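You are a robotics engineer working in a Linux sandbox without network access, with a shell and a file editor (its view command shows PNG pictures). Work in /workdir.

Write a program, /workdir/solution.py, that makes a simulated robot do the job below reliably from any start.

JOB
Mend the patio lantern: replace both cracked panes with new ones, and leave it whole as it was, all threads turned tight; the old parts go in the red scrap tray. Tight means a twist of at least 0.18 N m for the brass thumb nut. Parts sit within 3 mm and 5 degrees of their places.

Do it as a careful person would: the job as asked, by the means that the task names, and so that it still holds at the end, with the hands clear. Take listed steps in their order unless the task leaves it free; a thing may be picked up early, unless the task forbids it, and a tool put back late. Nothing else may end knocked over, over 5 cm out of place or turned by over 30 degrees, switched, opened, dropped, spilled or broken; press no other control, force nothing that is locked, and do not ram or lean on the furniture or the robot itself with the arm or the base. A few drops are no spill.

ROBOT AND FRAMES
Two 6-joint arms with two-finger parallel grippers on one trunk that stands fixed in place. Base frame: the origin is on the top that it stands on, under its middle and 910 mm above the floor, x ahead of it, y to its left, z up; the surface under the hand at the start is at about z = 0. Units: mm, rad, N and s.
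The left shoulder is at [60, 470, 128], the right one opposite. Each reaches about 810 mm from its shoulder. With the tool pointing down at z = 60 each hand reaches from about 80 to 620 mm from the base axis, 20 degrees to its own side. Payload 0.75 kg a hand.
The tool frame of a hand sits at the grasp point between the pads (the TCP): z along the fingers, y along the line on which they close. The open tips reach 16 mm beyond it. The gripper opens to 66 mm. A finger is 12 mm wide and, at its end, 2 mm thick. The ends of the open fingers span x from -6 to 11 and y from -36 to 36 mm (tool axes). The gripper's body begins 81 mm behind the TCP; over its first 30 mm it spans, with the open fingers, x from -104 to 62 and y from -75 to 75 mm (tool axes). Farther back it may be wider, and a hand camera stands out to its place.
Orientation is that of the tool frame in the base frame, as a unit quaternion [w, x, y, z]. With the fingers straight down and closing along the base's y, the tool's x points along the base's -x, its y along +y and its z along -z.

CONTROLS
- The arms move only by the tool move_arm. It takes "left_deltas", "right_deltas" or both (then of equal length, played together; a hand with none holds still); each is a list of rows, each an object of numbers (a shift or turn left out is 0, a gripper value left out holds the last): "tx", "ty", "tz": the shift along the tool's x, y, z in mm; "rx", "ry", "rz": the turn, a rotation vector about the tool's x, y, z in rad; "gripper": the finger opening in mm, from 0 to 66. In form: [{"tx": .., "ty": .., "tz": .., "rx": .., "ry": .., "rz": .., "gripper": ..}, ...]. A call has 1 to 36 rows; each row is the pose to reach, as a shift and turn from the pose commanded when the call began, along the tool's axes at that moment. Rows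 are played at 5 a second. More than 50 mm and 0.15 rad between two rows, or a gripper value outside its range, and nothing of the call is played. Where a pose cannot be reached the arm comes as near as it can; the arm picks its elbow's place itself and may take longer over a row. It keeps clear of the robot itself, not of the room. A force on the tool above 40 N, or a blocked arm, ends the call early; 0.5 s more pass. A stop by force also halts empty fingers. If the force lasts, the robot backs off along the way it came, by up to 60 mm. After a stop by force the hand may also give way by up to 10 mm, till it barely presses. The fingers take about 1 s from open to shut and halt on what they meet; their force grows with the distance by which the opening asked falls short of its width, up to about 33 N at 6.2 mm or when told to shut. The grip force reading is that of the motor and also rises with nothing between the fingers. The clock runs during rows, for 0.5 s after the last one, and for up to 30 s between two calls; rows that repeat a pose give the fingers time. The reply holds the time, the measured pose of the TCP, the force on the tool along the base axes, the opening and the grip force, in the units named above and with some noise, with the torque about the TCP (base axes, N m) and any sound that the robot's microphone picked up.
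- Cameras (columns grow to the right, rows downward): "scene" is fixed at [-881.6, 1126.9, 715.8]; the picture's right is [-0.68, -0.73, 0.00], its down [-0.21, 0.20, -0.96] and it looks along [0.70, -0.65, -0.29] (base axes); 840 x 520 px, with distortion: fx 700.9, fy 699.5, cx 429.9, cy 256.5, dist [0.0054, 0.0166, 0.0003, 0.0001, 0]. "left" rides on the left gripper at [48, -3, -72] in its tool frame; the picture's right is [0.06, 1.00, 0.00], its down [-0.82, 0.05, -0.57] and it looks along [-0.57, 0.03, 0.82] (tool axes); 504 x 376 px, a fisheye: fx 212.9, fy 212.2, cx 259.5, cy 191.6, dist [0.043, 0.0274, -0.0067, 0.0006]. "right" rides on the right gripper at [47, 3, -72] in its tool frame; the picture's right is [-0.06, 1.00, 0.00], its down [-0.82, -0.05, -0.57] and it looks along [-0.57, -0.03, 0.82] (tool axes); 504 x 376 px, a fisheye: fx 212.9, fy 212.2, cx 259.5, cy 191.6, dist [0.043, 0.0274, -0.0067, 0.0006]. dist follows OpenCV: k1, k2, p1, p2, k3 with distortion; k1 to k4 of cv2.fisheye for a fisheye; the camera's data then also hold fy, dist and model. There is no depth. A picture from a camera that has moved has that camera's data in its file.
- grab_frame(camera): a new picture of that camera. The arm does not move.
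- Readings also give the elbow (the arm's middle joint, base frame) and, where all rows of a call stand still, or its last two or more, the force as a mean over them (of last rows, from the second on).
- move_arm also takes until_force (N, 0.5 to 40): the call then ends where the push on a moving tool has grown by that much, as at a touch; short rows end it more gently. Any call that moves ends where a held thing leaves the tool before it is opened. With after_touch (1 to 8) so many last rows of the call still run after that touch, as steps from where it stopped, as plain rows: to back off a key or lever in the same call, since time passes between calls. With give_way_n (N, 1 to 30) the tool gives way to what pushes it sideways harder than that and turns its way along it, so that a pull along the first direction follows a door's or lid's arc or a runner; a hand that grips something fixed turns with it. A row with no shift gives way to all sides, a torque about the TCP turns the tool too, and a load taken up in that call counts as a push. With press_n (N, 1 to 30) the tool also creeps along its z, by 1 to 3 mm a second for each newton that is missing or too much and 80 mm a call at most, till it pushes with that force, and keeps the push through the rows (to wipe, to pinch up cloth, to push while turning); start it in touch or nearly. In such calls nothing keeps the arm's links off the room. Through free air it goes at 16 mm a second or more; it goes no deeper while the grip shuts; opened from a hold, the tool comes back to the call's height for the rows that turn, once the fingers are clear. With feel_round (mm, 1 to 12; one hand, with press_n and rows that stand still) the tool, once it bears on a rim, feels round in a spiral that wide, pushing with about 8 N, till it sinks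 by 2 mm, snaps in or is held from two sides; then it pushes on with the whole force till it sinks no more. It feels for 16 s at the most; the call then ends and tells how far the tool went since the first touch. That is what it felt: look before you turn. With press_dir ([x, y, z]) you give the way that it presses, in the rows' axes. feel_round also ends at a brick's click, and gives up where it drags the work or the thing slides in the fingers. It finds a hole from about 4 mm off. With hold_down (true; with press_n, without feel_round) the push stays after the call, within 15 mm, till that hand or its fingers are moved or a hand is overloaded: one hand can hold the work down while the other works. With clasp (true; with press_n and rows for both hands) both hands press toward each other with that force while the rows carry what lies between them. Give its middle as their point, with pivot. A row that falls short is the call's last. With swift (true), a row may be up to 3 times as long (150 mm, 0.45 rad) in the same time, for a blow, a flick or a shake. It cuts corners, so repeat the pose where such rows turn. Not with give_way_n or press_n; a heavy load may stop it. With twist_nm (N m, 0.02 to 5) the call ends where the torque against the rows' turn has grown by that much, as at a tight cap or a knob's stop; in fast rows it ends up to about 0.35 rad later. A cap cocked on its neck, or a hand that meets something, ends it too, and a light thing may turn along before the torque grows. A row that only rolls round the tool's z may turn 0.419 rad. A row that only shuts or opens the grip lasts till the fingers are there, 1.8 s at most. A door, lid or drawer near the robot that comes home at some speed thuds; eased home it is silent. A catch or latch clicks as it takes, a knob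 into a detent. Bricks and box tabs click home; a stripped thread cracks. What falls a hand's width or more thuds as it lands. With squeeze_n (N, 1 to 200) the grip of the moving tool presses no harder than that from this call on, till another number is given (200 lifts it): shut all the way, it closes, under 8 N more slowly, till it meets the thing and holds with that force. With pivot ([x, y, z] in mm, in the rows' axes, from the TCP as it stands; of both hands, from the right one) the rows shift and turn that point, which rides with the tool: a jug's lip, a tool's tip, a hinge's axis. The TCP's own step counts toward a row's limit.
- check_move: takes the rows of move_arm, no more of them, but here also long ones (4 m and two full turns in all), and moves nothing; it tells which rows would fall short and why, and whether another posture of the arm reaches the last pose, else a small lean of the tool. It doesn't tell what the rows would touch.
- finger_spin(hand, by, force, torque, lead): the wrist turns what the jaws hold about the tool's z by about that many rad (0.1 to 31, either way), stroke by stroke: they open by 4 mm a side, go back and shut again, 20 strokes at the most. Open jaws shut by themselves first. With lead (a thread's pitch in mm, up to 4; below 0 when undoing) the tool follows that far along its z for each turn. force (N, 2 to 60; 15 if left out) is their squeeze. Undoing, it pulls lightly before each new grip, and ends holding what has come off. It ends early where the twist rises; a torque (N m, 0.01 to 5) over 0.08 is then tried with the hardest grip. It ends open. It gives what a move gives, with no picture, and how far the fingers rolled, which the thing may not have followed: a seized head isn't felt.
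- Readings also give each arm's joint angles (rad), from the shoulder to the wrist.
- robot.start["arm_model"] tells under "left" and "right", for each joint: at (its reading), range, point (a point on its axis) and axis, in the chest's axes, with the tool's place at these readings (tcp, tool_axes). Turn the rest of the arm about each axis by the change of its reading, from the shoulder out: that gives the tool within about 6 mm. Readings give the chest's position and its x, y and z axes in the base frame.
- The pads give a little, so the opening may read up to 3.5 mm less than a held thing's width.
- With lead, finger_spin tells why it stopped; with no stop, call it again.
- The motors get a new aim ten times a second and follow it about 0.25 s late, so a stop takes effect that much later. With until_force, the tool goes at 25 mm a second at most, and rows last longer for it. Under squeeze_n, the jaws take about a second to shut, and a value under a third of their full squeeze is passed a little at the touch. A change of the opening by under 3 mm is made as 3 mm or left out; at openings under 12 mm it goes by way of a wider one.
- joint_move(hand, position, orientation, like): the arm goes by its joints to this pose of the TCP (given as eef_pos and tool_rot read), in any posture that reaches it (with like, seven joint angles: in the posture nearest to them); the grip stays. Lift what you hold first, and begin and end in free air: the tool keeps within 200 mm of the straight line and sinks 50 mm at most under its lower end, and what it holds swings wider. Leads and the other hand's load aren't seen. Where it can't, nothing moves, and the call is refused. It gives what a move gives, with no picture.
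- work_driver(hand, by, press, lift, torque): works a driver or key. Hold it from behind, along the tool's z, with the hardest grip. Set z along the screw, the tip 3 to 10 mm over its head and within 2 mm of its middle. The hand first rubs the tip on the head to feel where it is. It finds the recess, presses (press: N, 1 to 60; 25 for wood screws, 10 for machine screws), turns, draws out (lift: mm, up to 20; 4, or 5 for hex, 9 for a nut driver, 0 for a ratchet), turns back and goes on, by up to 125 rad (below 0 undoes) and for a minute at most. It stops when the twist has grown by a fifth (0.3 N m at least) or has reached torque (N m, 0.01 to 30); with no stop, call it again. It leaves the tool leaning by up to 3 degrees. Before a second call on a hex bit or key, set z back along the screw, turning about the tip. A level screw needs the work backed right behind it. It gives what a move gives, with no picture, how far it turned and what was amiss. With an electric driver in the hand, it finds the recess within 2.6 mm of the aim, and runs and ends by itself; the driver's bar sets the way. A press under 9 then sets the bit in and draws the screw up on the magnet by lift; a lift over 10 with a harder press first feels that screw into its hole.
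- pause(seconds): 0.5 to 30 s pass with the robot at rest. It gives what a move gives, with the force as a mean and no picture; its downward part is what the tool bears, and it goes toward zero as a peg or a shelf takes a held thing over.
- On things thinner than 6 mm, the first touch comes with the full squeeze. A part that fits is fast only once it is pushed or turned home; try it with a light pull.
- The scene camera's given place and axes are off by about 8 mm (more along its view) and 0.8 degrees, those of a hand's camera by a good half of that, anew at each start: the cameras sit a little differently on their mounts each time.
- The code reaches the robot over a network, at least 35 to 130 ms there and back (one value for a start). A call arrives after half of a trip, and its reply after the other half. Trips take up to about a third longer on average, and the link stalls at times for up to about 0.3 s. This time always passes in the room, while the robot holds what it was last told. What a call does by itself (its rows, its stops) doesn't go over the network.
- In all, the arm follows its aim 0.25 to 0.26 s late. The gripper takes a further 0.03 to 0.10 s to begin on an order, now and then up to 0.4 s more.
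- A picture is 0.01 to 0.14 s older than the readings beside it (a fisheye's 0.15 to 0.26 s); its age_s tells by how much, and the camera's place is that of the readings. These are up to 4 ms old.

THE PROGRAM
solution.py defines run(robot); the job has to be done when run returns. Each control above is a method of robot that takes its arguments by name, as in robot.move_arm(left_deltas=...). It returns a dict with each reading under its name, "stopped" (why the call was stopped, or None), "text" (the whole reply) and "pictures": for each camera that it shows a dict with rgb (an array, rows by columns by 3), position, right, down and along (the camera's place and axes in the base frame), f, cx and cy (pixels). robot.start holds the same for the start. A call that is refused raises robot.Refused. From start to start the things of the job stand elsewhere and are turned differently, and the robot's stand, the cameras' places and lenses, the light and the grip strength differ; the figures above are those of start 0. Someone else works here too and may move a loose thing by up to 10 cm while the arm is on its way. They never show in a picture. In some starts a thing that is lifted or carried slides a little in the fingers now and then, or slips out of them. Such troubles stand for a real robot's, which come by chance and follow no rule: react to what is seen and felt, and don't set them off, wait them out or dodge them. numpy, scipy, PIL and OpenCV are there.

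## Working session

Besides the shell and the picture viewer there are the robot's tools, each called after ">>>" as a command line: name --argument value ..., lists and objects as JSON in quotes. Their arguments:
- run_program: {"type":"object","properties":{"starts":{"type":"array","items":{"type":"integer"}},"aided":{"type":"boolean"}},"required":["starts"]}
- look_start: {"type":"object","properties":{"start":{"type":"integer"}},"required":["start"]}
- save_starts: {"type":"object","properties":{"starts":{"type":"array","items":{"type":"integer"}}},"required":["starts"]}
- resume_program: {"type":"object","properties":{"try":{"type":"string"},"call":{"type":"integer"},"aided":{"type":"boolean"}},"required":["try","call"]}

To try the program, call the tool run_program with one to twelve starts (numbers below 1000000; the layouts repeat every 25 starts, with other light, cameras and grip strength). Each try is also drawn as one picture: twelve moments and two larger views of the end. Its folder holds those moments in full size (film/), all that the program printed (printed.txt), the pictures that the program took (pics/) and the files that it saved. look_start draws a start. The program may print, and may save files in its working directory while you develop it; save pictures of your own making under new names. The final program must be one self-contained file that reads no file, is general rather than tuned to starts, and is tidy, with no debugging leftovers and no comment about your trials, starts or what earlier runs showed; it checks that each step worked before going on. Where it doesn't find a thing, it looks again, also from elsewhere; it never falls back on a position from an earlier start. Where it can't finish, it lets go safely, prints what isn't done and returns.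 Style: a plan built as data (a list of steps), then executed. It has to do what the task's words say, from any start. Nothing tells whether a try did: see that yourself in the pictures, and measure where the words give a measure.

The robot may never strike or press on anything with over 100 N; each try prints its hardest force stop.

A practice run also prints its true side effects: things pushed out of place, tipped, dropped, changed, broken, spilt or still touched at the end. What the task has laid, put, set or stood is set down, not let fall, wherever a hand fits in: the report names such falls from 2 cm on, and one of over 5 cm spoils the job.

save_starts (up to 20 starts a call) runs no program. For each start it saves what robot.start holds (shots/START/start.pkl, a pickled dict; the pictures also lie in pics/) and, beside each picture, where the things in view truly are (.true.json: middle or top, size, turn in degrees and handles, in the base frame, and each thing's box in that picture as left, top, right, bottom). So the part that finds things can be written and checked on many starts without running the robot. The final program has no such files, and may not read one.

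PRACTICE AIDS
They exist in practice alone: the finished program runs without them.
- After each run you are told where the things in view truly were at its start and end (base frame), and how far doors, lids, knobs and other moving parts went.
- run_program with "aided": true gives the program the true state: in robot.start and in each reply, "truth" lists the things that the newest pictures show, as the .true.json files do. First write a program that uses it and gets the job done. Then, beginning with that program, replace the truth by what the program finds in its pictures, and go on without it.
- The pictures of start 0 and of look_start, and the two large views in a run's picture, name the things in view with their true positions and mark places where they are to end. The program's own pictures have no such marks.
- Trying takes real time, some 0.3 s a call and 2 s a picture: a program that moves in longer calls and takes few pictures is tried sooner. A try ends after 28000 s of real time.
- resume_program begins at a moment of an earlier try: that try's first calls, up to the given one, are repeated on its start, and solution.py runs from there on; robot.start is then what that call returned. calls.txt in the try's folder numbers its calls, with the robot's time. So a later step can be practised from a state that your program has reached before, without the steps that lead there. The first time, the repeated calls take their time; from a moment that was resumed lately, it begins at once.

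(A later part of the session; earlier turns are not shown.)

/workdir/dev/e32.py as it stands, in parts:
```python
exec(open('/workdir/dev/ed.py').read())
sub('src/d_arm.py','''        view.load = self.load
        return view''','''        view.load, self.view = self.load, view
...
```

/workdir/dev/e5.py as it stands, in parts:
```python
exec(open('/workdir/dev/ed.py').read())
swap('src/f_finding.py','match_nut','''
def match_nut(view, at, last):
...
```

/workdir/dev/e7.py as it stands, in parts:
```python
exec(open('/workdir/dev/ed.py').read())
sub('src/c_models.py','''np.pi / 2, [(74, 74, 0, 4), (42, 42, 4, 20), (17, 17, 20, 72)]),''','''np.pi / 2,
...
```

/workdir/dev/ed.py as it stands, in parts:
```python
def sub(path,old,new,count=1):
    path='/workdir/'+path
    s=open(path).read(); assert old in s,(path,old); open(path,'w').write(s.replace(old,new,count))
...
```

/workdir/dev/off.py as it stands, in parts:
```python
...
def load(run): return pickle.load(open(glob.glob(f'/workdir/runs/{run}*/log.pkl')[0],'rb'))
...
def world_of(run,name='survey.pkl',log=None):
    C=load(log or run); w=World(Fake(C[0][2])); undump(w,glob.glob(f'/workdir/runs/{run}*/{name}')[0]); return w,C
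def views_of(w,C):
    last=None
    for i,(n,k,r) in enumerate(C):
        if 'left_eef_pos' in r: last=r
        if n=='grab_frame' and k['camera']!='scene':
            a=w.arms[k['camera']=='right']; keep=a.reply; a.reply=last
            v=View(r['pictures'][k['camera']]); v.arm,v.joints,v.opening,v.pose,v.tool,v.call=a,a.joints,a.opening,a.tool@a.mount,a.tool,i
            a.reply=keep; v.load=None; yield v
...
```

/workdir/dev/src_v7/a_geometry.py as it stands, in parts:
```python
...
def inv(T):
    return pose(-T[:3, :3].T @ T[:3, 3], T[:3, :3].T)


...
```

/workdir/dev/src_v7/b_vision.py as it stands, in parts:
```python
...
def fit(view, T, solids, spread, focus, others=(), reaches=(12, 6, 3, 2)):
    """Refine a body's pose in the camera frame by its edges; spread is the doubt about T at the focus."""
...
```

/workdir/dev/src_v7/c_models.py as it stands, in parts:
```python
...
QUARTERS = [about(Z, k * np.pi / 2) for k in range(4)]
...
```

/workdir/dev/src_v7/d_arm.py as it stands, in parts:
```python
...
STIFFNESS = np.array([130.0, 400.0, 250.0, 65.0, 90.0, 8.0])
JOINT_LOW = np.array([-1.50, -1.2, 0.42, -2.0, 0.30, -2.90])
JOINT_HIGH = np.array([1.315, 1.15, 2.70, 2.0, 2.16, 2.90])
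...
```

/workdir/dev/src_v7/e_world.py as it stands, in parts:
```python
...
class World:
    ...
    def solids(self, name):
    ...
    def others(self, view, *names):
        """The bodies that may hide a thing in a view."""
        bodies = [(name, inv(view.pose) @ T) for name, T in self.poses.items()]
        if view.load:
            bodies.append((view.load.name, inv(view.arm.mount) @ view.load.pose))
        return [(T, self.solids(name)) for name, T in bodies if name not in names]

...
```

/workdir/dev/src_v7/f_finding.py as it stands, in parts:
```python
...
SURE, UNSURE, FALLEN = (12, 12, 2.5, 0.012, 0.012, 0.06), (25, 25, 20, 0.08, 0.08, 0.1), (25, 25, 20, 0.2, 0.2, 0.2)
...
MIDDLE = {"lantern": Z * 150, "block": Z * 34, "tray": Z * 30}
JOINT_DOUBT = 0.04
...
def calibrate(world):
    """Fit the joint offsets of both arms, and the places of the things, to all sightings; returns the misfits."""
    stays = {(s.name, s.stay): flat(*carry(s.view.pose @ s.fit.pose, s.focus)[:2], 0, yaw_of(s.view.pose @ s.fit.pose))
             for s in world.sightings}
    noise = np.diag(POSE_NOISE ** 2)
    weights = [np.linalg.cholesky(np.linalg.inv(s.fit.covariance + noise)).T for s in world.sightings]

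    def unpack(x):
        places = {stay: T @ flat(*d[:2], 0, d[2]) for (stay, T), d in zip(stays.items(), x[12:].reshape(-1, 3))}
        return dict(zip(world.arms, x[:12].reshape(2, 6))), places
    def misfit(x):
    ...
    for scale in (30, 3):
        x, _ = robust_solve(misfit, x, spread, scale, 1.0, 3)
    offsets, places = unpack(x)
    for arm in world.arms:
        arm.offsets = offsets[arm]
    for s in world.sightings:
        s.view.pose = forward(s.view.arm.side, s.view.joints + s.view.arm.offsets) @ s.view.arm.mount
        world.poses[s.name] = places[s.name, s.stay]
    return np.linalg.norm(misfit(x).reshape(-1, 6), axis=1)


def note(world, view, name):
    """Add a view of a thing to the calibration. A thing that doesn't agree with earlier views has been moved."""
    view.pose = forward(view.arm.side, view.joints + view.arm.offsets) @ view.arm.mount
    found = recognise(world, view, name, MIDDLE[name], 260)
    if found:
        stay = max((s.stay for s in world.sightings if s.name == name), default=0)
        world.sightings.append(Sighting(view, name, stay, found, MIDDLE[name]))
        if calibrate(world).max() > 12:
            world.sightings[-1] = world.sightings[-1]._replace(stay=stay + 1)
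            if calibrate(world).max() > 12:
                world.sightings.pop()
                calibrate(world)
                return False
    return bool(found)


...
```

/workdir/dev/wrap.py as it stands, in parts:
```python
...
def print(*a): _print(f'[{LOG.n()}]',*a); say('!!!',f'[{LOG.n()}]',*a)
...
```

```bash
cd /workdir && cat src/b_vision.py; for f in dev/wrap.py dev/full.py dev/res.py dev/ed.py dev/mk.sh dev/off.py; do echo "#### $f"; cat $f; done
```

```text
# ------------------------------------------------------------------ pictures

class View:
    """One picture with its lens model, white-balanced on the table top."""

    def __init__(self, picture):
        rgb = picture["rgb"].astype(np.float32)
        total = rgb.sum(axis=2)
        grey = (np.ptp(rgb, axis=2) < 0.12 * total) & (total > np.percentile(total, 60))
        white = np.median(rgb[grey], axis=0) if grey.sum() > 500 else np.full(3, 180.0)
        self.rgb = rgb / white.astype(np.float32)
        self.size = np.array(rgb.shape[1::-1])
        self.focal = np.array([picture["f"], picture.get("fy", picture["f"])])
        self.centre = np.array([picture["cx"], picture["cy"]])
        self.dist = np.array(picture["dist"], float)
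        self.fisheye = picture["model"] == "fisheye"
        axes = np.c_[picture["right"], picture["down"], picture["along"]]
        self.pose = pose(picture["position"], Rotation.from_matrix(axes).as_matrix())

    def _radius(self, angle):
        k = self.dist
        if self.fisheye:
            s = angle ** 2
            return angle * (1 + s * (k[0] + s * (k[1] + s * (k[2] + s * k[3]))))
        t = np.tan(np.minimum(angle, 1.2))
        return t * (1 + t ** 2 * (k[0] + t ** 2 * k[1]))

    def project(self, points):
        across = np.maximum(np.hypot(points[..., 0], points[..., 1]), 1e-9)
        scale = self._radius(np.arctan2(across, points[..., 2])) / across
        return self.centre + self.focal * points[..., :2] * scale[..., None]

    def rays(self, pixels):
        offset = (np.asarray(pixels, float) - self.centre) / self.focal
        angles = np.linspace(0, 1.6 if self.fisheye else 1.2, 1500)
        angle = np.interp(np.linalg.norm(offset, axis=-1), self._radius(angles), angles)[..., None]
        return np.concatenate([unit(offset) * np.sin(angle), np.cos(angle)], axis=-1)

    def inside(self, pixels, margin=2):
        ok = np.all((pixels >= margin) & (pixels <= self.size - 1 - margin), axis=-1)
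        if self.fisheye:
            ok &= np.linalg.norm(pixels - self.centre, axis=-1) < 250 - margin
        return ok

    def colours(self, pixels):
        where = [pixels[..., 1], pixels[..., 0]]
        return np.stack([ndimage.map_coordinates(self.rgb[..., c], where, order=1, mode="nearest")
                         for c in range(3)], axis=-1)


def ramp(value, low, high):
    return np.clip((value - low) / (high - low), 0, 1)


def likeness(material, rgb):
    """How much a white-balanced colour looks like a material, from 0 to 1."""
    total = rgb.sum(axis=-1) + 0.08
    r, g, b = np.moveaxis(rgb, -1, 0) / total
    if material == "blue":
        return ramp(b - r, 0.04, 0.26)
    if material == "glass":
        return ramp(b - r, 0.01, 0.09)
    if material == "brass":
        return ramp(np.minimum(r, 1.2 * g) - b, 0.08, 0.30)
    if material == "nut":
        yellow = np.minimum(rgb[..., 0], 1.2 * rgb[..., 1])
        return ramp(1 - rgb[..., 2] / (yellow + 0.02), 0.3, 0.75) * ramp(yellow, 0.1, 0.25)
    if material == "copper":
        return ramp(r - b, 0.08, 0.30) * ramp(g - b, -0.02, 0.04)
    if material == "wood":
        return ramp(r - b, 0.10, 0.26) * ramp(g - b, 0.03, 0.09)
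    if material == "wax":
        return ramp(r - b, -0.12, 0.02)
    if material == "hole":
        return -0.6 * np.log(rgb[..., 1] + 0.05)
    if material == "red":
        return ramp(r - g, 0.15, 0.45) * ramp(g - b, 0.10, 0.05)
    return ramp(total, 1.2, 0.7) * ramp(np.ptp(rgb, axis=-1), 0.20, 0.10)


# -------------------------------------------------------------- solid models

class Box:
    def __init__(self, material, low, high, bevel=0.0, traced=True):
        self.material, self.bevel, self.traced = material, bevel, traced
        self.low, self.high = np.array(low, float), np.array(high, float)

    def hit(self, eye, rays):
        rays = np.where(np.abs(rays) < 1e-9, 1e-9, rays)
        a, b = (self.low - eye) / rays, (self.high - eye) / rays
        near, far = np.minimum(a, b).max(axis=-1), np.maximum(a, b).min(axis=-1)
        return np.where((near < far) & (near > 0), near, np.inf)

    def outline(self, eye, step):
        """Points on the silhouette, their tangents and a direction that leads outward."""
        ends = (self.low + self.bevel, self.high - self.bevel)
        for along in range(3):
            i, j = (along + 1) % 3, (along + 2) % 3
            for si in (0, 1):
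                for sj in (0, 1):
                    corner, out = np.zeros(3), np.zeros(3)
                    corner[i], corner[j] = ends[si][i], ends[sj][j]
                    out[i], out[j] = 2 * si - 1, 2 * sj - 1
                    facing = (eye - corner) * out
                    if facing[i] * facing[j] > 0:
                        continue
                    first, last = ends[0][along], ends[1][along]
                    count = int((last - first) / step)
                    points = np.tile(corner, (count, 1))
                    points[:, along] = first + (np.arange(count) + 0.5) * (last - first) / max(count, 1)
                    yield points, np.eye(3)[along], out, self.bevel


class Drum:
    def __init__(self, material, at, radius, bottom, top, traced=True):
        self.material, self.radius, self.traced = material, radius, traced
        self.centre, self.bottom, self.top = at * (1.0, 1.0, 0.0), at[2] + bottom, at[2] + top

    def hit(self, eye, rays):
        eye = eye - self.centre
        a = np.maximum((rays[..., :2] ** 2).sum(axis=-1), 1e-12)
        b = rays[..., :2] @ eye[:2]
        room = b ** 2 - a * (eye[:2] @ eye[:2] - self.radius ** 2)
        root = np.sqrt(np.maximum(room, 0))
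        rise = np.where(np.abs(rays[..., 2]) < 1e-9, 1e-9, rays[..., 2])
        c, d = (self.bottom - eye[2]) / rise, (self.top - eye[2]) / rise
        near = np.maximum((-b - root) / a, np.minimum(c, d))
        far = np.minimum((-b + root) / a, np.maximum(c, d))
        return np.where((room > 0) & (near < far) & (near > 0), near, np.inf)

    def outline(self, eye, step):
        angles = np.linspace(0, 2 * np.pi, max(int(2 * np.pi * self.radius / step), 12), endpoint=False)
        out = np.c_[np.cos(angles), np.sin(angles), np.zeros(len(angles))]
        rim = self.centre + self.radius * out
        for height, up in ((self.top, 1), (self.bottom, -1)):
            keep = np.sum((eye - rim) * out, axis=1) * (eye[2] - height) * up < 0
            yield rim[keep] + Z * height, np.cross(Z, out[keep]), out[keep] + Z * up, 0.0
        if np.hypot(*(eye - self.centre)[:2]) > 1.5 * self.radius:
            heights = np.arange(self.bottom + step / 2, self.top, step)
            for sign in (-1, 1):
                yield self.centre + np.outer(heights, Z), Z, sign * np.cross(Z, eye - self.centre), self.radius


def cast(bodies, rays):
    """Distance to, and material of, the first solid along camera rays; bodies are (pose in camera, solids)."""
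    depth = np.full(rays.shape[:-1], np.inf)
    material = np.full(rays.shape[:-1], "", dtype="U6")
    for T, solids in bodies:
        eye, local = inv(T)[:3, 3], rays @ T[:3, :3]
        for solid in solids:
            distance = solid.hit(eye, local)
            nearer = distance < depth
            depth[nearer], material[nearer] = distance[nearer], solid.material
    return depth, material


class Edges:
    """Points of a model's edges, with the pixels where they are expected or were found."""

    def __init__(self, view, T, points, tangents, outward, materials):
        self.view, self.points, self.materials = view, points, np.asarray(materials)
        self.pixels = view.project(carry(T, points))
        across = unit(view.project(carry(T, points + 0.2 * tangents)) - self.pixels)[:, ::-1] * [1, -1]
        away = view.project(carry(T, points + 0.2 * outward)) - self.pixels
        self.normals = across * np.sign(np.sum(across * away, axis=1))[:, None]
        self.keep(view.inside(self.pixels, 4) & (carry(T, points)[:, 2] > 0))

    def keep(self, chosen):
        for name in ("points", "materials", "pixels", "normals"):
            setattr(self, name, getattr(self, name)[chosen])
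        return self

    def measure(self, reach):
        """Find each edge in the picture within reach pixels; keeps those that were found."""
        steps = np.arange(-reach - 3, reach + 3.1, 0.5)
        where = self.pixels[:, None] + steps[:, None] * self.normals[:, None]
        profile = self.view.colours(where)
        like = np.zeros(profile.shape[:2])
        for material in set(self.materials):
            mine = self.materials == material
            like[mine] = likeness(material, profile[mine])
        bright = ~np.isin(self.materials, ("black", "hole"))
        blocked = ~self.view.inside(where) | ((likeness("black", profile) > 0.5) & bright[:, None])
        drop = like[:, 3:-9] - like[:, 9:-3]
        drop[blocked[:, :-12] | blocked[:, 12:] | blocked[:, 9:-3] | blocked[:, 3:-9]] = 0
        best = np.argmax(drop * np.exp(-0.5 * (steps[6:-6] / (reach + 1)) ** 2), axis=1)
        rows = np.arange(len(best))
        offset = steps[6:-6][best] if len(best) else np.zeros(0)
        for _ in range(2):
            near = offset[:, None] + np.arange(-2, 2.1, 0.5)
            strip = self.view.colours(self.pixels[:, None] + near[..., None] * self.normals[:, None])
            contrast = strip[:, 0] - strip[:, -1]
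            share = np.sum((strip - strip[:, -1:]) * contrast[:, None], axis=2)
            share /= np.sum(contrast ** 2, axis=1)[:, None] + 1e-6
            offset = offset + np.clip(0.5 * (share.sum(axis=1) - 0.5) - 2, -1.5, 1.5)
        self.wanted = self.materials[~blocked[:, len(steps) // 2 - 6:len(steps) // 2 + 7].any(axis=1)]
        self.pixels = self.pixels + offset[:, None] * self.normals
        return self.keep(drop[rows, best] > 0.35)

    def misfit(self, T):
        return np.sum((self.view.project(carry(T, self.points)) - self.pixels) * self.normals, axis=1)


def outline(view, T, solids, others=(), spacing=3.0):
    """The visible edges of a body where it stands out against another material."""
    eye = inv(T)[:3, 3]
    points, tangents, outward, materials = [], [], [], []
    for solid in (s for s in solids if s.traced):
        middle = (solid.low + solid.high) / 2 if isinstance(solid, Box) else solid.centre + Z * solid.top
        step = spacing * np.linalg.norm(middle - eye) / view.focal[0]
        for p, tangent, out, radius in solid.outline(eye, step):
            tangent = np.broadcast_to(tangent, p.shape)
            normal = unit(np.cross(tangent, p - eye))
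            normal *= np.sign(np.sum(normal * out, axis=-1))[:, None]
            points.append(p + radius * normal)
            tangents.append(tangent)
            outward.append(normal)
            materials += [solid.material] * len(p)
    edges = Edges(view, T, *(np.concatenate(a) for a in (points, tangents, outward)), materials)
    probes = edges.pixels[:, None] + np.array([-1.2, 1.5, 3.0])[:, None] * edges.normals[:, None]
    depth, found = cast([(T, solids), *others], view.rays(probes))
    distance = np.linalg.norm(carry(T, edges.points), axis=1)
    return edges.keep((found[:, 0] == edges.materials) & np.all(found[:, 1:] != edges.materials[:, None], axis=1)
                      & (depth.min(axis=1) > distance - 12) & (depth[:, 1] > distance - 5))


def robust_solve(misfit, x, spread, scale, noise, rounds=4):
    """Gauss-Newton with Cauchy weights; x is held near zero with the given spread."""
    for _ in range(rounds):
        error = misfit(x)
        steps = 1e-3 * spread
        J = np.stack([(misfit(x + h * e) - error) / h for h, e in zip(steps, np.eye(len(x)))], axis=1)
        weight = 1 / (1 + (error / scale) ** 2) / noise ** 2
        information = J.T @ (weight[:, None] * J) + np.diag(spread ** -2.0)
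        x = x - np.linalg.solve(information, J.T @ (weight * error) + x / spread ** 2)
    return x, information


Fit = namedtuple("Fit", "pose covariance quality count")


def fit(view, T, solids, spread, focus, others=(), reaches=(12, 6, 3, 2)):
    """Refine a body's pose in the camera frame by its edges; spread is the doubt about T at the focus."""
    def place(x):
        return T @ pose(focus) @ untwist(x) @ pose(-np.asarray(focus))

    x, spread = np.zeros(6), np.array(spread, float)
    for reach in reaches:
        edges = outline(view, place(x), solids, others).measure(reach)
        if len(edges.points) < 12:
            return Fit(T, np.diag(spread ** 2), 0.0, 0)
        x, information = robust_solve(lambda x: edges.misfit(place(x)), x, spread,
                                      max(reach / 5, 0.4), max(reach / 2, 1.0), 3)
    good = edges.materials[np.abs(edges.misfit(place(x))) < 1.0]
    kinds, wanted = np.unique(edges.wanted, return_counts=True)
    shares = [min(np.sum(good == kind) / count, 1) for kind, count in zip(kinds, wanted)]
    quality = np.average(shares, weights=np.sqrt(wanted)) if len(kinds) and np.all(np.abs(x) < 4 * spread) else 0.0
    return Fit(place(x), np.linalg.inv(information), quality, len(good))


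def search(view, seeds, solids, period, window):
    """Likely poses of an upright body near some seed poses, best first, by the contrast along its outline."""
    maps = {kind: cv2.GaussianBlur(likeness(kind, view.rgb), (0, 0), 1.5)
            for kind in {solid.material for solid in solids if solid.traced} - {"hole"}}
    dark = cv2.dilate((likeness("black", view.rgb) > 0.5).astype(np.uint8), np.ones((5, 5), np.uint8))
    moves = np.array([(x, y, 0) for x, y in product(np.linspace(-window, window, 15), repeat=2)])
    scored = []
    for seed, yaw in product(seeds, np.arange(0, period, 12 * DEG)):
        T = seed @ about(Z, yaw)
        edges = outline(view, inv(view.pose) @ T, solids, spacing=5)
        pixels = view.project(carry(inv(view.pose), carry(T, edges.points) + moves[:, None]))
        probes = pixels + np.array([-3.5, 3.5])[:, None, None, None] * edges.normals
        column, row = np.moveaxis(np.clip(np.rint(probes), 0, view.size - 1).astype(int), -1, 0)
        seen = view.inside(probes).all(axis=0) & ~dark[row, column].any(axis=0)
        contrast = np.zeros(seen.shape)
        for kind, like in maps.items():
            inner, outer = like[row, column]
            contrast += (inner - outer) * seen * (edges.materials == kind)
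        score = contrast.sum(axis=1) / (seen.sum(axis=1) + 12)
        scored.append((score.max(), pose(moves[score.argmax()]) @ T))
    return [T for score, T in sorted(scored, key=lambda entry: -entry[0]) if score > 0.15]


def blobs(view, material, height):
    """Where patches of a material lie, if they are at this height: position and width in mm."""
    mask = cv2.morphologyEx((likeness(material, view.rgb) > 0.5).astype(np.uint8), cv2.MORPH_OPEN, np.ones((3, 3)))
    _, _, stats, centres = cv2.connectedComponentsWithStats(mask)
    for area, centre in sorted(zip(stats[1:, 4], centres[1:]), key=lambda entry: -entry[0]):
        ray = view.pose[:3, :3] @ view.rays(centre)
        if ray[2] < -0.25:
            distance = (height - view.pose[2, 3]) / ray[2]
            yield view.pose[:3, 3] + distance * ray, np.sqrt(area) * distance / view.focal[0]
#### dev/wrap.py

# ======================================================================= development wrapper
import pickle, time, traceback
np.set_printoptions(precision=2,suppress=True,linewidth=200)
OUT=open('out.txt','w',buffering=1)
_print=print
def say(*a): _print(*a,file=OUT)
def print(*a): _print(f'[{LOG.n()}]',*a); say('!!!',f'[{LOG.n()}]',*a)
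class Log:
    def __init__(s,robot): s.r=robot; s.calls=[]; s.start=robot.start; s.Refused=robot.Refused; s.calls.append(('start',{},robot.start)); s.t=robot.start.get('t',0); s.base=0
    def __getattr__(s,n):
        def f(**k):
            r=getattr(s.r,n)(**k); s.calls.append((n,k,r)); s.t=r.get('t',s.t)
            extra=[l for l in r['text'].split('\n') if not l.startswith(('t:','left_','right_','chest','left joints','right joints','taken','stops so far'))]
            if extra: say('   #',s.n(),n,extra)
            return r
        return f
    def n(s): return len(s.calls)-1+s.base
    def save(s): pickle.dump(s.calls,open('log.pkl','wb'))
LOG=None
def trace(name,show,owner=None):
    g=globals(); f=getattr(owner,name) if owner else g[name]
    def w(*a,**k):
        t=time.process_time(); r=f(*a,**k)
        m=show(r,*a,**k)
        if m is not None: say(f'[{LOG.n()} t{LOG.t:.0f}] {name}',m,f'({time.process_time()-t:.1f}s)' if time.process_time()-t>1 else '')
        return r
    if owner: setattr(owner,name,w)
    else: g[name]=w
def P(T): return f'({T[0,3]:.1f},{T[1,3]:.1f},{T[2,3]:.1f} yaw {yaw_of(T)/DEG:.1f} tilt {tilt_of(T)/DEG:.1f})'
def TW(T): return twist(T)*[1,1,1,57.3,57.3,57.3]
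def FT(a): return f"F {a.reading('contact_force')} o {a.opening}"
def TRUTH(names):
    r=LOG.calls[-1][2]
    return ' '.join(f"<{t['name']} {t['centre']} {t['yaw']} {t['tilt']}>" for t in r.get('truth',[]) if 'centre' in t and any(t['name'].endswith(n) for n in names))
TN={'lantern':['patio lantern'],'block':['block'],'tray':['tray'],'roof':['roof'],'frame':['frame'],'first nut':['nut'],'second nut':['nut']}
trace('recognise',lambda r,w,v,n,*a,**k:f'{v.arm.side} {n} '+('NONE' if r is None else f'{P(v.pose@r.pose)} q {r.quality:.2f} n {r.count} ')+TRUTH(TN[n]))
trace('fit_mount',lambda r,s,v:f'{s} {TW(inv(MOUNT[s])@r)}')
trace('crack_marks',lambda r,*a:' '.join(f'{k}:{n}/{s:.2f}' for k,(n,s) in enumerate(r) if n>100) or None)
trace('plan_walk',lambda r,*a:str(None if r is None else [(int(np.sign(i[0])),int(np.sign(i[1])),round(i[2]/DEG)) for i in r]))
trace('pivot',lambda r,w,c,an:f'{c} {an/DEG:.0f} -> {P(w.poses["lantern"])}')
trace('approach',lambda r,w,a,n,*x,**k:f'{a.side} {n} at {P(r@DOWN)} err {TW(inv(r)@a.tool)} q {a.joints}')
trace('seize',lambda r,a,n,T:f'{a.side} {n} {FT(a)}')
trace('measure_load',lambda r,w,v:f'{r} {v.load.name} in hand {TW(v.arm.load.pose@DOWN)}')
trace('match_nut',lambda r,v,at,l:None if r[0]<0.7 else f'{v.arm.side} d {np.linalg.norm(at-v.pose[:3,3]):.0f} s {r[0]:.2f} {P(r[1])} mid {carry(r[1],Z*8.5)} '+TRUTH(['nut']))
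trace('free_place',lambda r,w,a:f'{a.side} {a.load.name} {P(r@a.load.pose)} lean {lean_of(r)/DEG:.0f}')
trace('descend',lambda r,a,l,p=(0,0,0),*x,**k:f'{r} z {carry(l,p)[2]:.1f} miss {carry(a.tool,p)-carry(l,p)} bear {a.bearing:.1f} {FT(a)}')
trace('touch_down',lambda r,a,T,*x:f'{(a.tool-T)[2,3]:.1f} at {P(a.tool@a.load.pose)}')
trace('jiggle',lambda r,a,p,m:f'{len(m)} -> {carry(a.tool,p)} bear {a.bearing:.1f}',Arm)
trace('felt_place',lambda r,T,t:f'{(r-T)[:2,3]} grip {(t[0]-T)[:2,3]} end {(t[1]-T)[:2,3]}')
trace('comes_free',lambda r,a:f'{r} {a.bearing:.1f}')
trace('pane_ends',lambda r,*a:f'{r[0]:.1f} {r[1]:.1f}')
trace('resisting_twist',lambda r,a:f'{r:.2f} q5 {a.joints[5]:.2f}')
trace('panes_in_tray',lambda r,*a:f'{r}')
trace('measure_pane',lambda r,w,a:f'{r}')
def dump(world,path):
    d={k:v for k,v in world.__dict__.items() if k not in('robot','arms','sightings')}
    d={k:(('arm',v.side) if isinstance(v,Arm) else v) for k,v in d.items()}
    arms=[{k:(tuple(v) if isinstance(v,Load) else v) for k,v in a.__dict__.items() if k not in('robot','view')} for a in world.arms]
    for a in arms: a['reply']={k:v for k,v in a['reply'].items() if k!='pictures'}
    pickle.dump((d,arms,LOG.n()),open(path,'wb'))
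def undump(world,path):
    d,arms,n=pickle.load(open(path,'rb'))
    for a,s in zip(world.arms,arms):
        a.__dict__.update(s); a.load=Load(*a.load) if a.load else None
    for k,v in d.items(): setattr(world,k,[a for a in world.arms if a.side==v[1]][0] if isinstance(v,tuple) and v[:1]==('arm',) else v)
    LOG.base=n
def steps(robot,first=0,last=99,source=None):
    w=World(robot)
    if source: undump(w,f'/workdir/runs/{source}/step{first}.pkl')
    for i,step in list(enumerate(PLAN))[first:last+1]:
        dump(w,f'step{i}.pkl'); say(f'=== STEP {i} call {LOG.n()} t {LOG.t:.0f}: {step.words}')
        if not perform(w,step): print('GAVE UP at',i); return w
        if i==0: say('misfit',calibrate(w),[a.offsets/DEG for a in w.arms],{n:P(T) for n,T in w.poses.items()})
        if i==1: say('cracked',w.cracked)
    dump(w,f'step{i+1}.pkl'); say(f'=== END call {LOG.n()} t {LOG.t:.0f}')
    return w
def run(robot):
    global LOG
    LOG=Log(robot)
    try: main(LOG)
    except Exception: say(traceback.format_exc()); print('FAILED',traceback.format_exc()[-120:])
    finally: LOG.save()
#### dev/full.py
def main(robot): steps(robot)
#### dev/res.py
import sys,re,glob,os
run,first=sys.argv[1],int(sys.argv[2]); last=int(sys.argv[3]) if len(sys.argv)>3 else 99
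d=glob.glob(f'/workdir/runs/{run}*')[0]
open('/workdir/dev/cur.py','w').write(f'def main(robot): steps(robot,{first},{last},"{os.path.basename(d)}")\n')
os.system('sh /workdir/dev/mk.sh dev/cur.py')
print(os.path.basename(d),[l for l in open(d+'/out.txt') if l.startswith(f'=== STEP {first} ')])
#### dev/ed.py
def sub(path,old,new,count=1):
    path='/workdir/'+path
    s=open(path).read(); assert old in s,(path,old); open(path,'w').write(s.replace(old,new,count))
def swap(path,name,new):
    "replace a top-level def (or method) by name"
    import re
    path='/workdir/'+path; s=open(path).read()
    m=re.search(r'^( *)def '+name+r'\(.*?(?=^\1\S|^\S|\Z)',s,re.S|re.M); assert m,name
    # extend: regex stops at the first line of the same or lower indent after the def line
    start=m.start(); ind=m.group(1); lines=s[start:].split('\n'); n=1
    while n<len(lines) and (not lines[n].strip() or lines[n].startswith(ind+' ')): n+=1
    while not lines[n-1].strip(): n-=1
    open(path,'w').write(s[:start]+new.strip('\n')+'\n'+'\n'.join(lines[n:]))
#### dev/mk.sh
cd /workdir; cat src/[a-z]_*.py dev/wrap.py "$@" > solution.py
#### dev/off.py
"offline harness: all of src + helpers"
import glob,pickle,sys,time
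for f in sorted(glob.glob('/workdir/src/[a-z]_*.py')): exec(compile(open(f).read(),f,'exec'))
np.set_printoptions(precision=2,suppress=True,linewidth=190)
def load(run): return pickle.load(open(glob.glob(f'/workdir/runs/{run}*/log.pkl')[0],'rb'))
def P(T): return f'({T[0,3]:.1f},{T[1,3]:.1f},{T[2,3]:.1f} yaw {yaw_of(T)/DEG:.1f} tilt {tilt_of(T)/DEG:.1f})'
class Fake:
    def __init__(s,start): s.start=start
def undump(world,path):
    d,arms,*_=pickle.load(open(path,'rb'))
    for a,s in zip(world.arms,arms):
        a.__dict__.update(s); a.load=Load(*a.load) if a.load else None
    for k,v in d.items(): setattr(world,k,[a for a in world.arms if a.side==v[1]][0] if isinstance(v,tuple) and v[:1]==('arm',) else v)
def world_of(run,name='survey.pkl',log=None):
    C=load(log or run); w=World(Fake(C[0][2])); undump(w,glob.glob(f'/workdir/runs/{run}*/{name}')[0]); return w,C
def views_of(w,C):
    last=None
    for i,(n,k,r) in enumerate(C):
        if 'left_eef_pos' in r: last=r
        if n=='grab_frame' and k['camera']!='scene':
            a=w.arms[k['camera']=='right']; keep=a.reply; a.reply=last
            v=View(r['pictures'][k['camera']]); v.arm,v.joints,v.opening,v.pose,v.tool,v.call=a,a.joints,a.opening,a.tool@a.mount,a.tool,i
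            a.reply=keep; v.load=None; yield v
def draw(view,outs=(),scale=3,crop=None,extra=(),text=None):
    im=np.clip(view.rgb[...,::-1]*190,0,255).astype(np.uint8)
    im=cv2.resize(im,None,fx=scale,fy=scale,interpolation=cv2.INTER_CUBIC)
    Q=lambda p:tuple(int(v) for v in np.round(((p+0.5)*scale-0.5)*16))
    for o,T in outs:
        e=o.misfit(T)
        for p,r in zip(view.project(carry(T,o.points)),e):
            cv2.circle(im,Q(p),20,(0,255,0) if abs(r)<0.5 else (0,255,255) if abs(r)<1 else (0,0,255),-1,cv2.LINE_AA,4)
    for p in extra: cv2.circle(im,Q(p),20,(255,0,255),-1,cv2.LINE_AA,4)
    if crop: im=im[int(crop[1]*scale):int(crop[3]*scale),int(crop[0]*scale):int(crop[2]*scale)].copy()
    if text: cv2.putText(im,str(text),(4,16),0,0.55,(0,255,255),2)
    return im
def grid(ims,cols,out='/workdir/dev/m.png'):
    ims=list(ims)
    while len(ims)%cols: ims.append(ims[0]*0)
    cv2.imwrite(out,np.vstack([np.hstack(ims[i:i+cols]) for i in range(0,len(ims),cols)]))
```

```bash
cd /workdir && cat > /tmp/e1.py <<'EOF'
exec(open('/workdir/dev/ed.py').read())
sub('src/d_arm.py','JOINT_LOW = np.array([-1.50,','JOINT_LOW = np.array([-1.12,')
sub('src/f_finding.py','''    """Fit the joint offsets of both arms, and the places of the things, to all sightings; returns the misfits."""''',
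 '''    """Fit the arms' joint offsets and the things' places to all sightings; False if these don't agree."""''')
sub('src/f_finding.py','''    return np.linalg.norm(misfit(x).reshape(-1, 6), axis=1)
''','''    return np.linalg.norm(misfit(x).reshape(-1, 6), axis=1).max() < 12 and np.abs(x[:12]).max() < 4 * JOINT_DOUBT
''')
sub('src/f_finding.py','''        if calibrate(world).max() > 12:
            world.sightings[-1] = world.sightings[-1]._replace(stay=stay + 1)
            if calibrate(world).max() > 12:''','''        if not calibrate(world):
            world.sightings[-1] = world.sightings[-1]._replace(stay=stay + 1)
            if not calibrate(world):''')
EOF
python3 /tmp/e1.py; sed -n 1,60p runs/044_start73/out.txt | cut -c1-220; cat runs/044_start73/printed.txt | head -30
```

```text
=== STEP 0 call 0 t 0: survey the table
[20 t24] fit_mount left [ 2.58  1.59  4.78 -0.44  0.48  0.34] 
[20 t24] fit_mount right [-3.35  2.01 -9.14  0.   -0.73  0.2 ] 
[20 t24] recognise left lantern (242.1,17.3,-8.3 yaw 74.5 tilt 2.0) q 0.94 n 92 <patio lantern [229.0, 9.0, 85.0] 74.0 0> 
[20 t24] recognise right lantern (195.7,39.4,18.9 yaw -10.8 tilt 2.9) q 1.00 n 68 <patio lantern [229.0, 9.0, 85.0] 74.0 0> 
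[20 t24] recognise left block NONE<pane block [197.0, -214.0, 17.0] 90.0 0> 
[20 t24] recognise left block NONE<pane block [197.0, -214.0, 17.0] 90.0 0> 
[20 t24] recognise left block NONE<pane block [197.0, -214.0, 17.0] 90.0 0> 
[20 t24] recognise right block (71.8,-167.6,-3.3 yaw 133.2 tilt 2.3) q 1.00 n 68 <pane block [197.0, -214.0, 17.0] 90.0 0> 
[20 t24] recognise left tray (171.2,202.8,-4.1 yaw 34.8 tilt 0.5) q 0.92 n 82 <red scrap tray [264.0, 302.0, 15.0] 79.0 0> 
[20 t24] recognise right tray NONE<red scrap tray [264.0, 302.0, 15.0] 79.0 0> 
[20 t24] recognise right tray NONE<red scrap tray [264.0, 302.0, 15.0] 79.0 0> 
[20 t24] recognise right tray NONE<red scrap tray [264.0, 302.0, 15.0] 79.0 0> 
[24 t39] recognise right lantern NONE<patio lantern [229.0, 9.0, 85.0] 74.0 0> 
[27 t42] recognise right lantern NONE<patio lantern [229.0, 9.0, 85.0] 74.0 0> 
[30 t47] recognise right lantern NONE<patio lantern [229.0, 9.0, 85.0] 74.0 0> 
[33 t56] recognise right lantern NONE<patio lantern [229.0, 9.0, 85.0] 74.0 0> (1.1s)
[36 t61] recognise right lantern (19.5,145.0,6.2 yaw 107.0 tilt 18.2) q 0.98 n 207 <patio lantern [229.0, 9.0, 85.0] 74.0 0> (1.1s)
[39 t72] recognise right lantern NONE<patio lantern [229.0, 9.0, 85.0] 74.0 0> 
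[42 t78] recognise right lantern NONE<patio lantern [229.0, 9.0, 85.0] 74.0 0> (1.1s)
[45 t83] recognise right lantern NONE<patio lantern [229.0, 9.0, 85.0] 74.0 0> 
[48 t88] recognise right lantern NONE<patio lantern [229.0, 9.0, 85.0] 74.0 0> 
[51 t93] recognise right lantern NONE<patio lantern [229.0, 9.0, 85.0] 74.0 0> (1.1s)
[54 t99] recognise right block (82.4,-127.5,-7.7 yaw 131.5 tilt 6.3) q 0.98 n 88 <pane block [197.0, -214.0, 17.0] 90.0 0> 
[54 t99] fit_mount right [-3.16  2.01 -8.99  0.01 -0.82  0.21] 
[58 t114] recognise left lantern NONE<patio lantern [229.0, 9.0, 85.0] 74.0 0> (1.1s)
[61 t119] recognise left lantern NONE<patio lantern [229.0, 9.0, 85.0] 74.0 0> (1.1s)
[64 t123] recognise left lantern NONE<patio lantern [229.0, 9.0, 85.0] 74.0 0> (1.1s)
[67 t132] recognise left lantern (22.4,-91.1,7.0 yaw 29.9 tilt 3.6) q 0.67 n 48 <patio lantern [229.0, 9.0, 85.0] 74.0 0> 
[71 t147] recognise left lantern NONE<patio lantern [229.0, 9.0, 85.0] 74.0 0> (1.1s)
[74 t152] recognise left lantern NONE<patio lantern [229.0, 9.0, 85.0] 74.0 0> 
[77 t157] recognise left lantern NONE<patio lantern [229.0, 9.0, 85.0] 74.0 0> 
[80 t163] recognise left lantern NONE<patio lantern [229.0, 9.0, 85.0] 74.0 0> 
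[83 t168] recognise left lantern NONE<patio lantern [229.0, 9.0, 85.0] 74.0 0> 
[86 t173] recognise left lantern NONE<patio lantern [229.0, 9.0, 85.0] 74.0 0> 
[89 t179] recognise left tray (178.2,212.3,-4.3 yaw 30.8 tilt 3.0) q 0.95 n 146 <red scrap tray [264.0, 302.0, 15.0] 79.0 0> 
[89 t179] fit_mount left [ 2.5   1.58  4.71 -0.47  0.52  0.35] 
!!! [89] survey the table: the lantern has not been seen well enough
[107 t205] fit_mount left [ 2.47  1.68  4.8  -0.36  0.53  0.31] 
[107 t205] fit_mount right [-3.3   2.02 -8.7   0.08 -0.75  0.21] 
[111 t216] recognise right lantern NONE<patio lantern [229.0, 9.0, 85.0] 74.0 0> 
[114 t220] recognise right lantern NONE<patio lantern [229.0, 9.0, 85.0] 74.0 0> 
[117 t224] recognise right lantern NONE<patio lantern [229.0, 9.0, 85.0] 74.0 0> 
[120 t228] recognise right lantern NONE<patio lantern [229.0, 9.0, 85.0] 74.0 0> 
[123 t233] recognise right lantern NONE<patio lantern [229.0, 9.0, 85.0] 74.0 0> 
[126 t238] recognise right lantern NONE<patio lantern [229.0, 9.0, 85.0] 74.0 0> 
[129 t242] recognise right lantern NONE<patio lantern [229.0, 9.0, 85.0] 74.0 0> 
[132 t250] recognise right lantern NONE<patio lantern [229.0, 9.0, 85.0] 74.0 0> 
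[135 t254] recognise right lantern NONE<patio lantern [229.0, 9.0, 85.0] 74.0 0> 
[138 t259] recognise right lantern NONE<patio lantern [229.0, 9.0, 85.0] 74.0 0> 
[141 t265] recognise right block NONE<pane block [197.0, -214.0, 17.0] 90.0 0> 
[144 t272] recognise right block (30.1,-145.2,-15.7 yaw 127.1 tilt 2.1) q 1.00 n 43 <pane block [197.0, -214.0, 17.0] 90.0 0> 
[147 t281] recognise right block (37.3,-142.8,-4.2 yaw 126.0 tilt 1.5) q 1.00 n 42 <pane block [197.0, -214.0, 17.0] 90.0 0> 
[147 t281] fit_mount right [-3.24  2.18 -9.28  0.08 -0.81  0.19] 
[151 t298] recognise left lantern (30.5,-32.2,-2.1 yaw 30.0 tilt 9.2) q 0.97 n 232 <patio lantern [229.0, 9.0, 85.0] 74.0 0> (1.1s)
[154 t304] recognise left lantern (30.2,-31.8,-2.1 yaw 29.8 tilt 9.1) q 0.97 n 231 <patio lantern [229.0, 9.0, 85.0] 74.0 0> (1.2s)
[157 t312] recognise left lantern (28.5,-30.8,-2.0 yaw 29.7 tilt 9.1) q 0.96 n 228 <patio lantern [229.0, 9.0, 85.0] 74.0 0> (1.2s)
[160 t320] recognise left lantern NONE<patio lantern [229.0, 9.0, 85.0] 74.0 0> (1.1s)
[163 t327] recognise left lantern (31.7,-36.0,-4.4 yaw 31.2 tilt 11.2) q 0.99 n 166 <patio lantern [229.0, 9.0, 85.0] 74.0 0> 
[166 t335] recognise left lantern NONE<patio lantern [229.0, 9.0, 85.0] 74.0 0> (1.1s)
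[89] survey the table: the lantern has not been seen well enough
[184] survey the table: the lantern has not been seen well enough
[282] survey the table: the lantern has not been seen well enough
[387] survey the table: the lantern has not been seen well enough
[485] survey the table: the lantern has not been seen well enough
[592] survey the table: the lantern has not been seen well enough
[592] GAVE UP at 0
```

```bash
cd /workdir && cat > dev/t74.py <<'EOF'
exec(open('/workdir/dev/off.py').read())
for run in ['044_start62','044_start63','044_start66','044_start68','044_start70']:
    w,C=world_of(run,'step1.pkl'); w.surveyed=False
    n=pickle.load(open(glob.glob(f'/workdir/runs/{run}*/step1.pkl')[0],'rb'))[2]
    out=[]
    for v in views_of(w,C[:n+1]):
        L=w.poses['lantern']; q=[]
        for turn in QUARTERS[:2]:
            f=fit(v,inv(v.pose)@L@turn,w.solids('lantern'),UNSURE,MIDDLE['lantern'],w.others(v,'lantern'))
            q.append(f)
        if q[0].count>=40 or q[1].count>=40: out.append(f'{q[0].quality:.2f}/{q[1].quality:.2f}(n{q[0].count})')
    print(run,' '.join(out))
EOF
python3 dev/t74.py
```

```text
044_start62 1.00/0.51(n123) 0.94/0.41(n105) 0.93/0.52(n122) 1.00/0.48(n70) 0.98/0.54(n126) 1.00/0.82(n67) 0.95/0.54(n235) 0.94/0.52(n189) 0.96/0.47(n200) 0.95/0.48(n190) 0.95/0.56(n166) 0.94/0.48(n230) 1.00/0.95(n44) 1.00/0.51(n148) 0.96/0.54(n187) 1.00/0.50(n220) 0.97/0.55(n190) 0.98/0.50(n202) 0.99/0.47(n147) 0.59/0.46(n55)
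044_start63 0.95/0.52(n131) 0.97/0.50(n171) 0.92/0.50(n72) 1.00/0.49(n49) 1.00/0.52(n58) 1.00/0.62(n79) 0.87/0.49(n184) 0.98/0.51(n175) 0.99/0.52(n172) 0.91/0.50(n205) 0.97/0.56(n158) 0.88/0.46(n188) 1.00/0.56(n93) 1.00/0.45(n196) 0.97/0.48(n193) 0.98/0.54(n260) 0.98/0.48(n193) 1.00/0.44(n190) 0.98/0.50(n206)
044_start66 0.97/0.52(n177) 0.96/0.46(n145) 0.91/0.47(n59) 1.00/0.52(n62) 1.00/0.52(n73) 1.00/0.58(n72) 1.00/0.45(n195) 0.93/0.55(n171) 0.94/0.53(n190) 0.93/0.49(n233) 0.94/0.47(n185) 1.00/0.52(n271) 0.85/0.40(n175) 0.95/0.50(n198) 0.94/0.50(n198) 0.84/0.40(n178) 0.98/0.53(n173) 0.94/0.46(n203) 0.99/0.67(n76)
044_start68 1.00/0.40(n41) 0.95/0.59(n171) 0.95/0.58(n188) 1.00/0.45(n170) 0.96/0.53(n155) 0.96/0.56(n189) 0.92/0.53(n138) 0.96/0.54(n189) 1.00/0.55(n203) 1.00/0.49(n170) 0.99/0.50(n169) 1.00/0.51(n192) 0.95/0.50(n205) 0.97/0.51(n204) 1.00/0.54(n58)
044_start70 0.98/0.50(n78) 0.93/0.46(n121) 0.94/1.00(n78) 0.99/0.56(n91) 0.92/0.47(n202) 0.97/0.48(n176) 0.97/0.50(n230) 0.99/0.50(n214) 0.93/0.47(n205) 0.97/0.50(n184) 1.00/1.00(n50) 0.90/0.52(n205) 0.99/0.49(n218) 0.91/0.48(n192) 0.88/0.48(n180) 0.96/0.51(n217) 0.92/0.49(n189)
```

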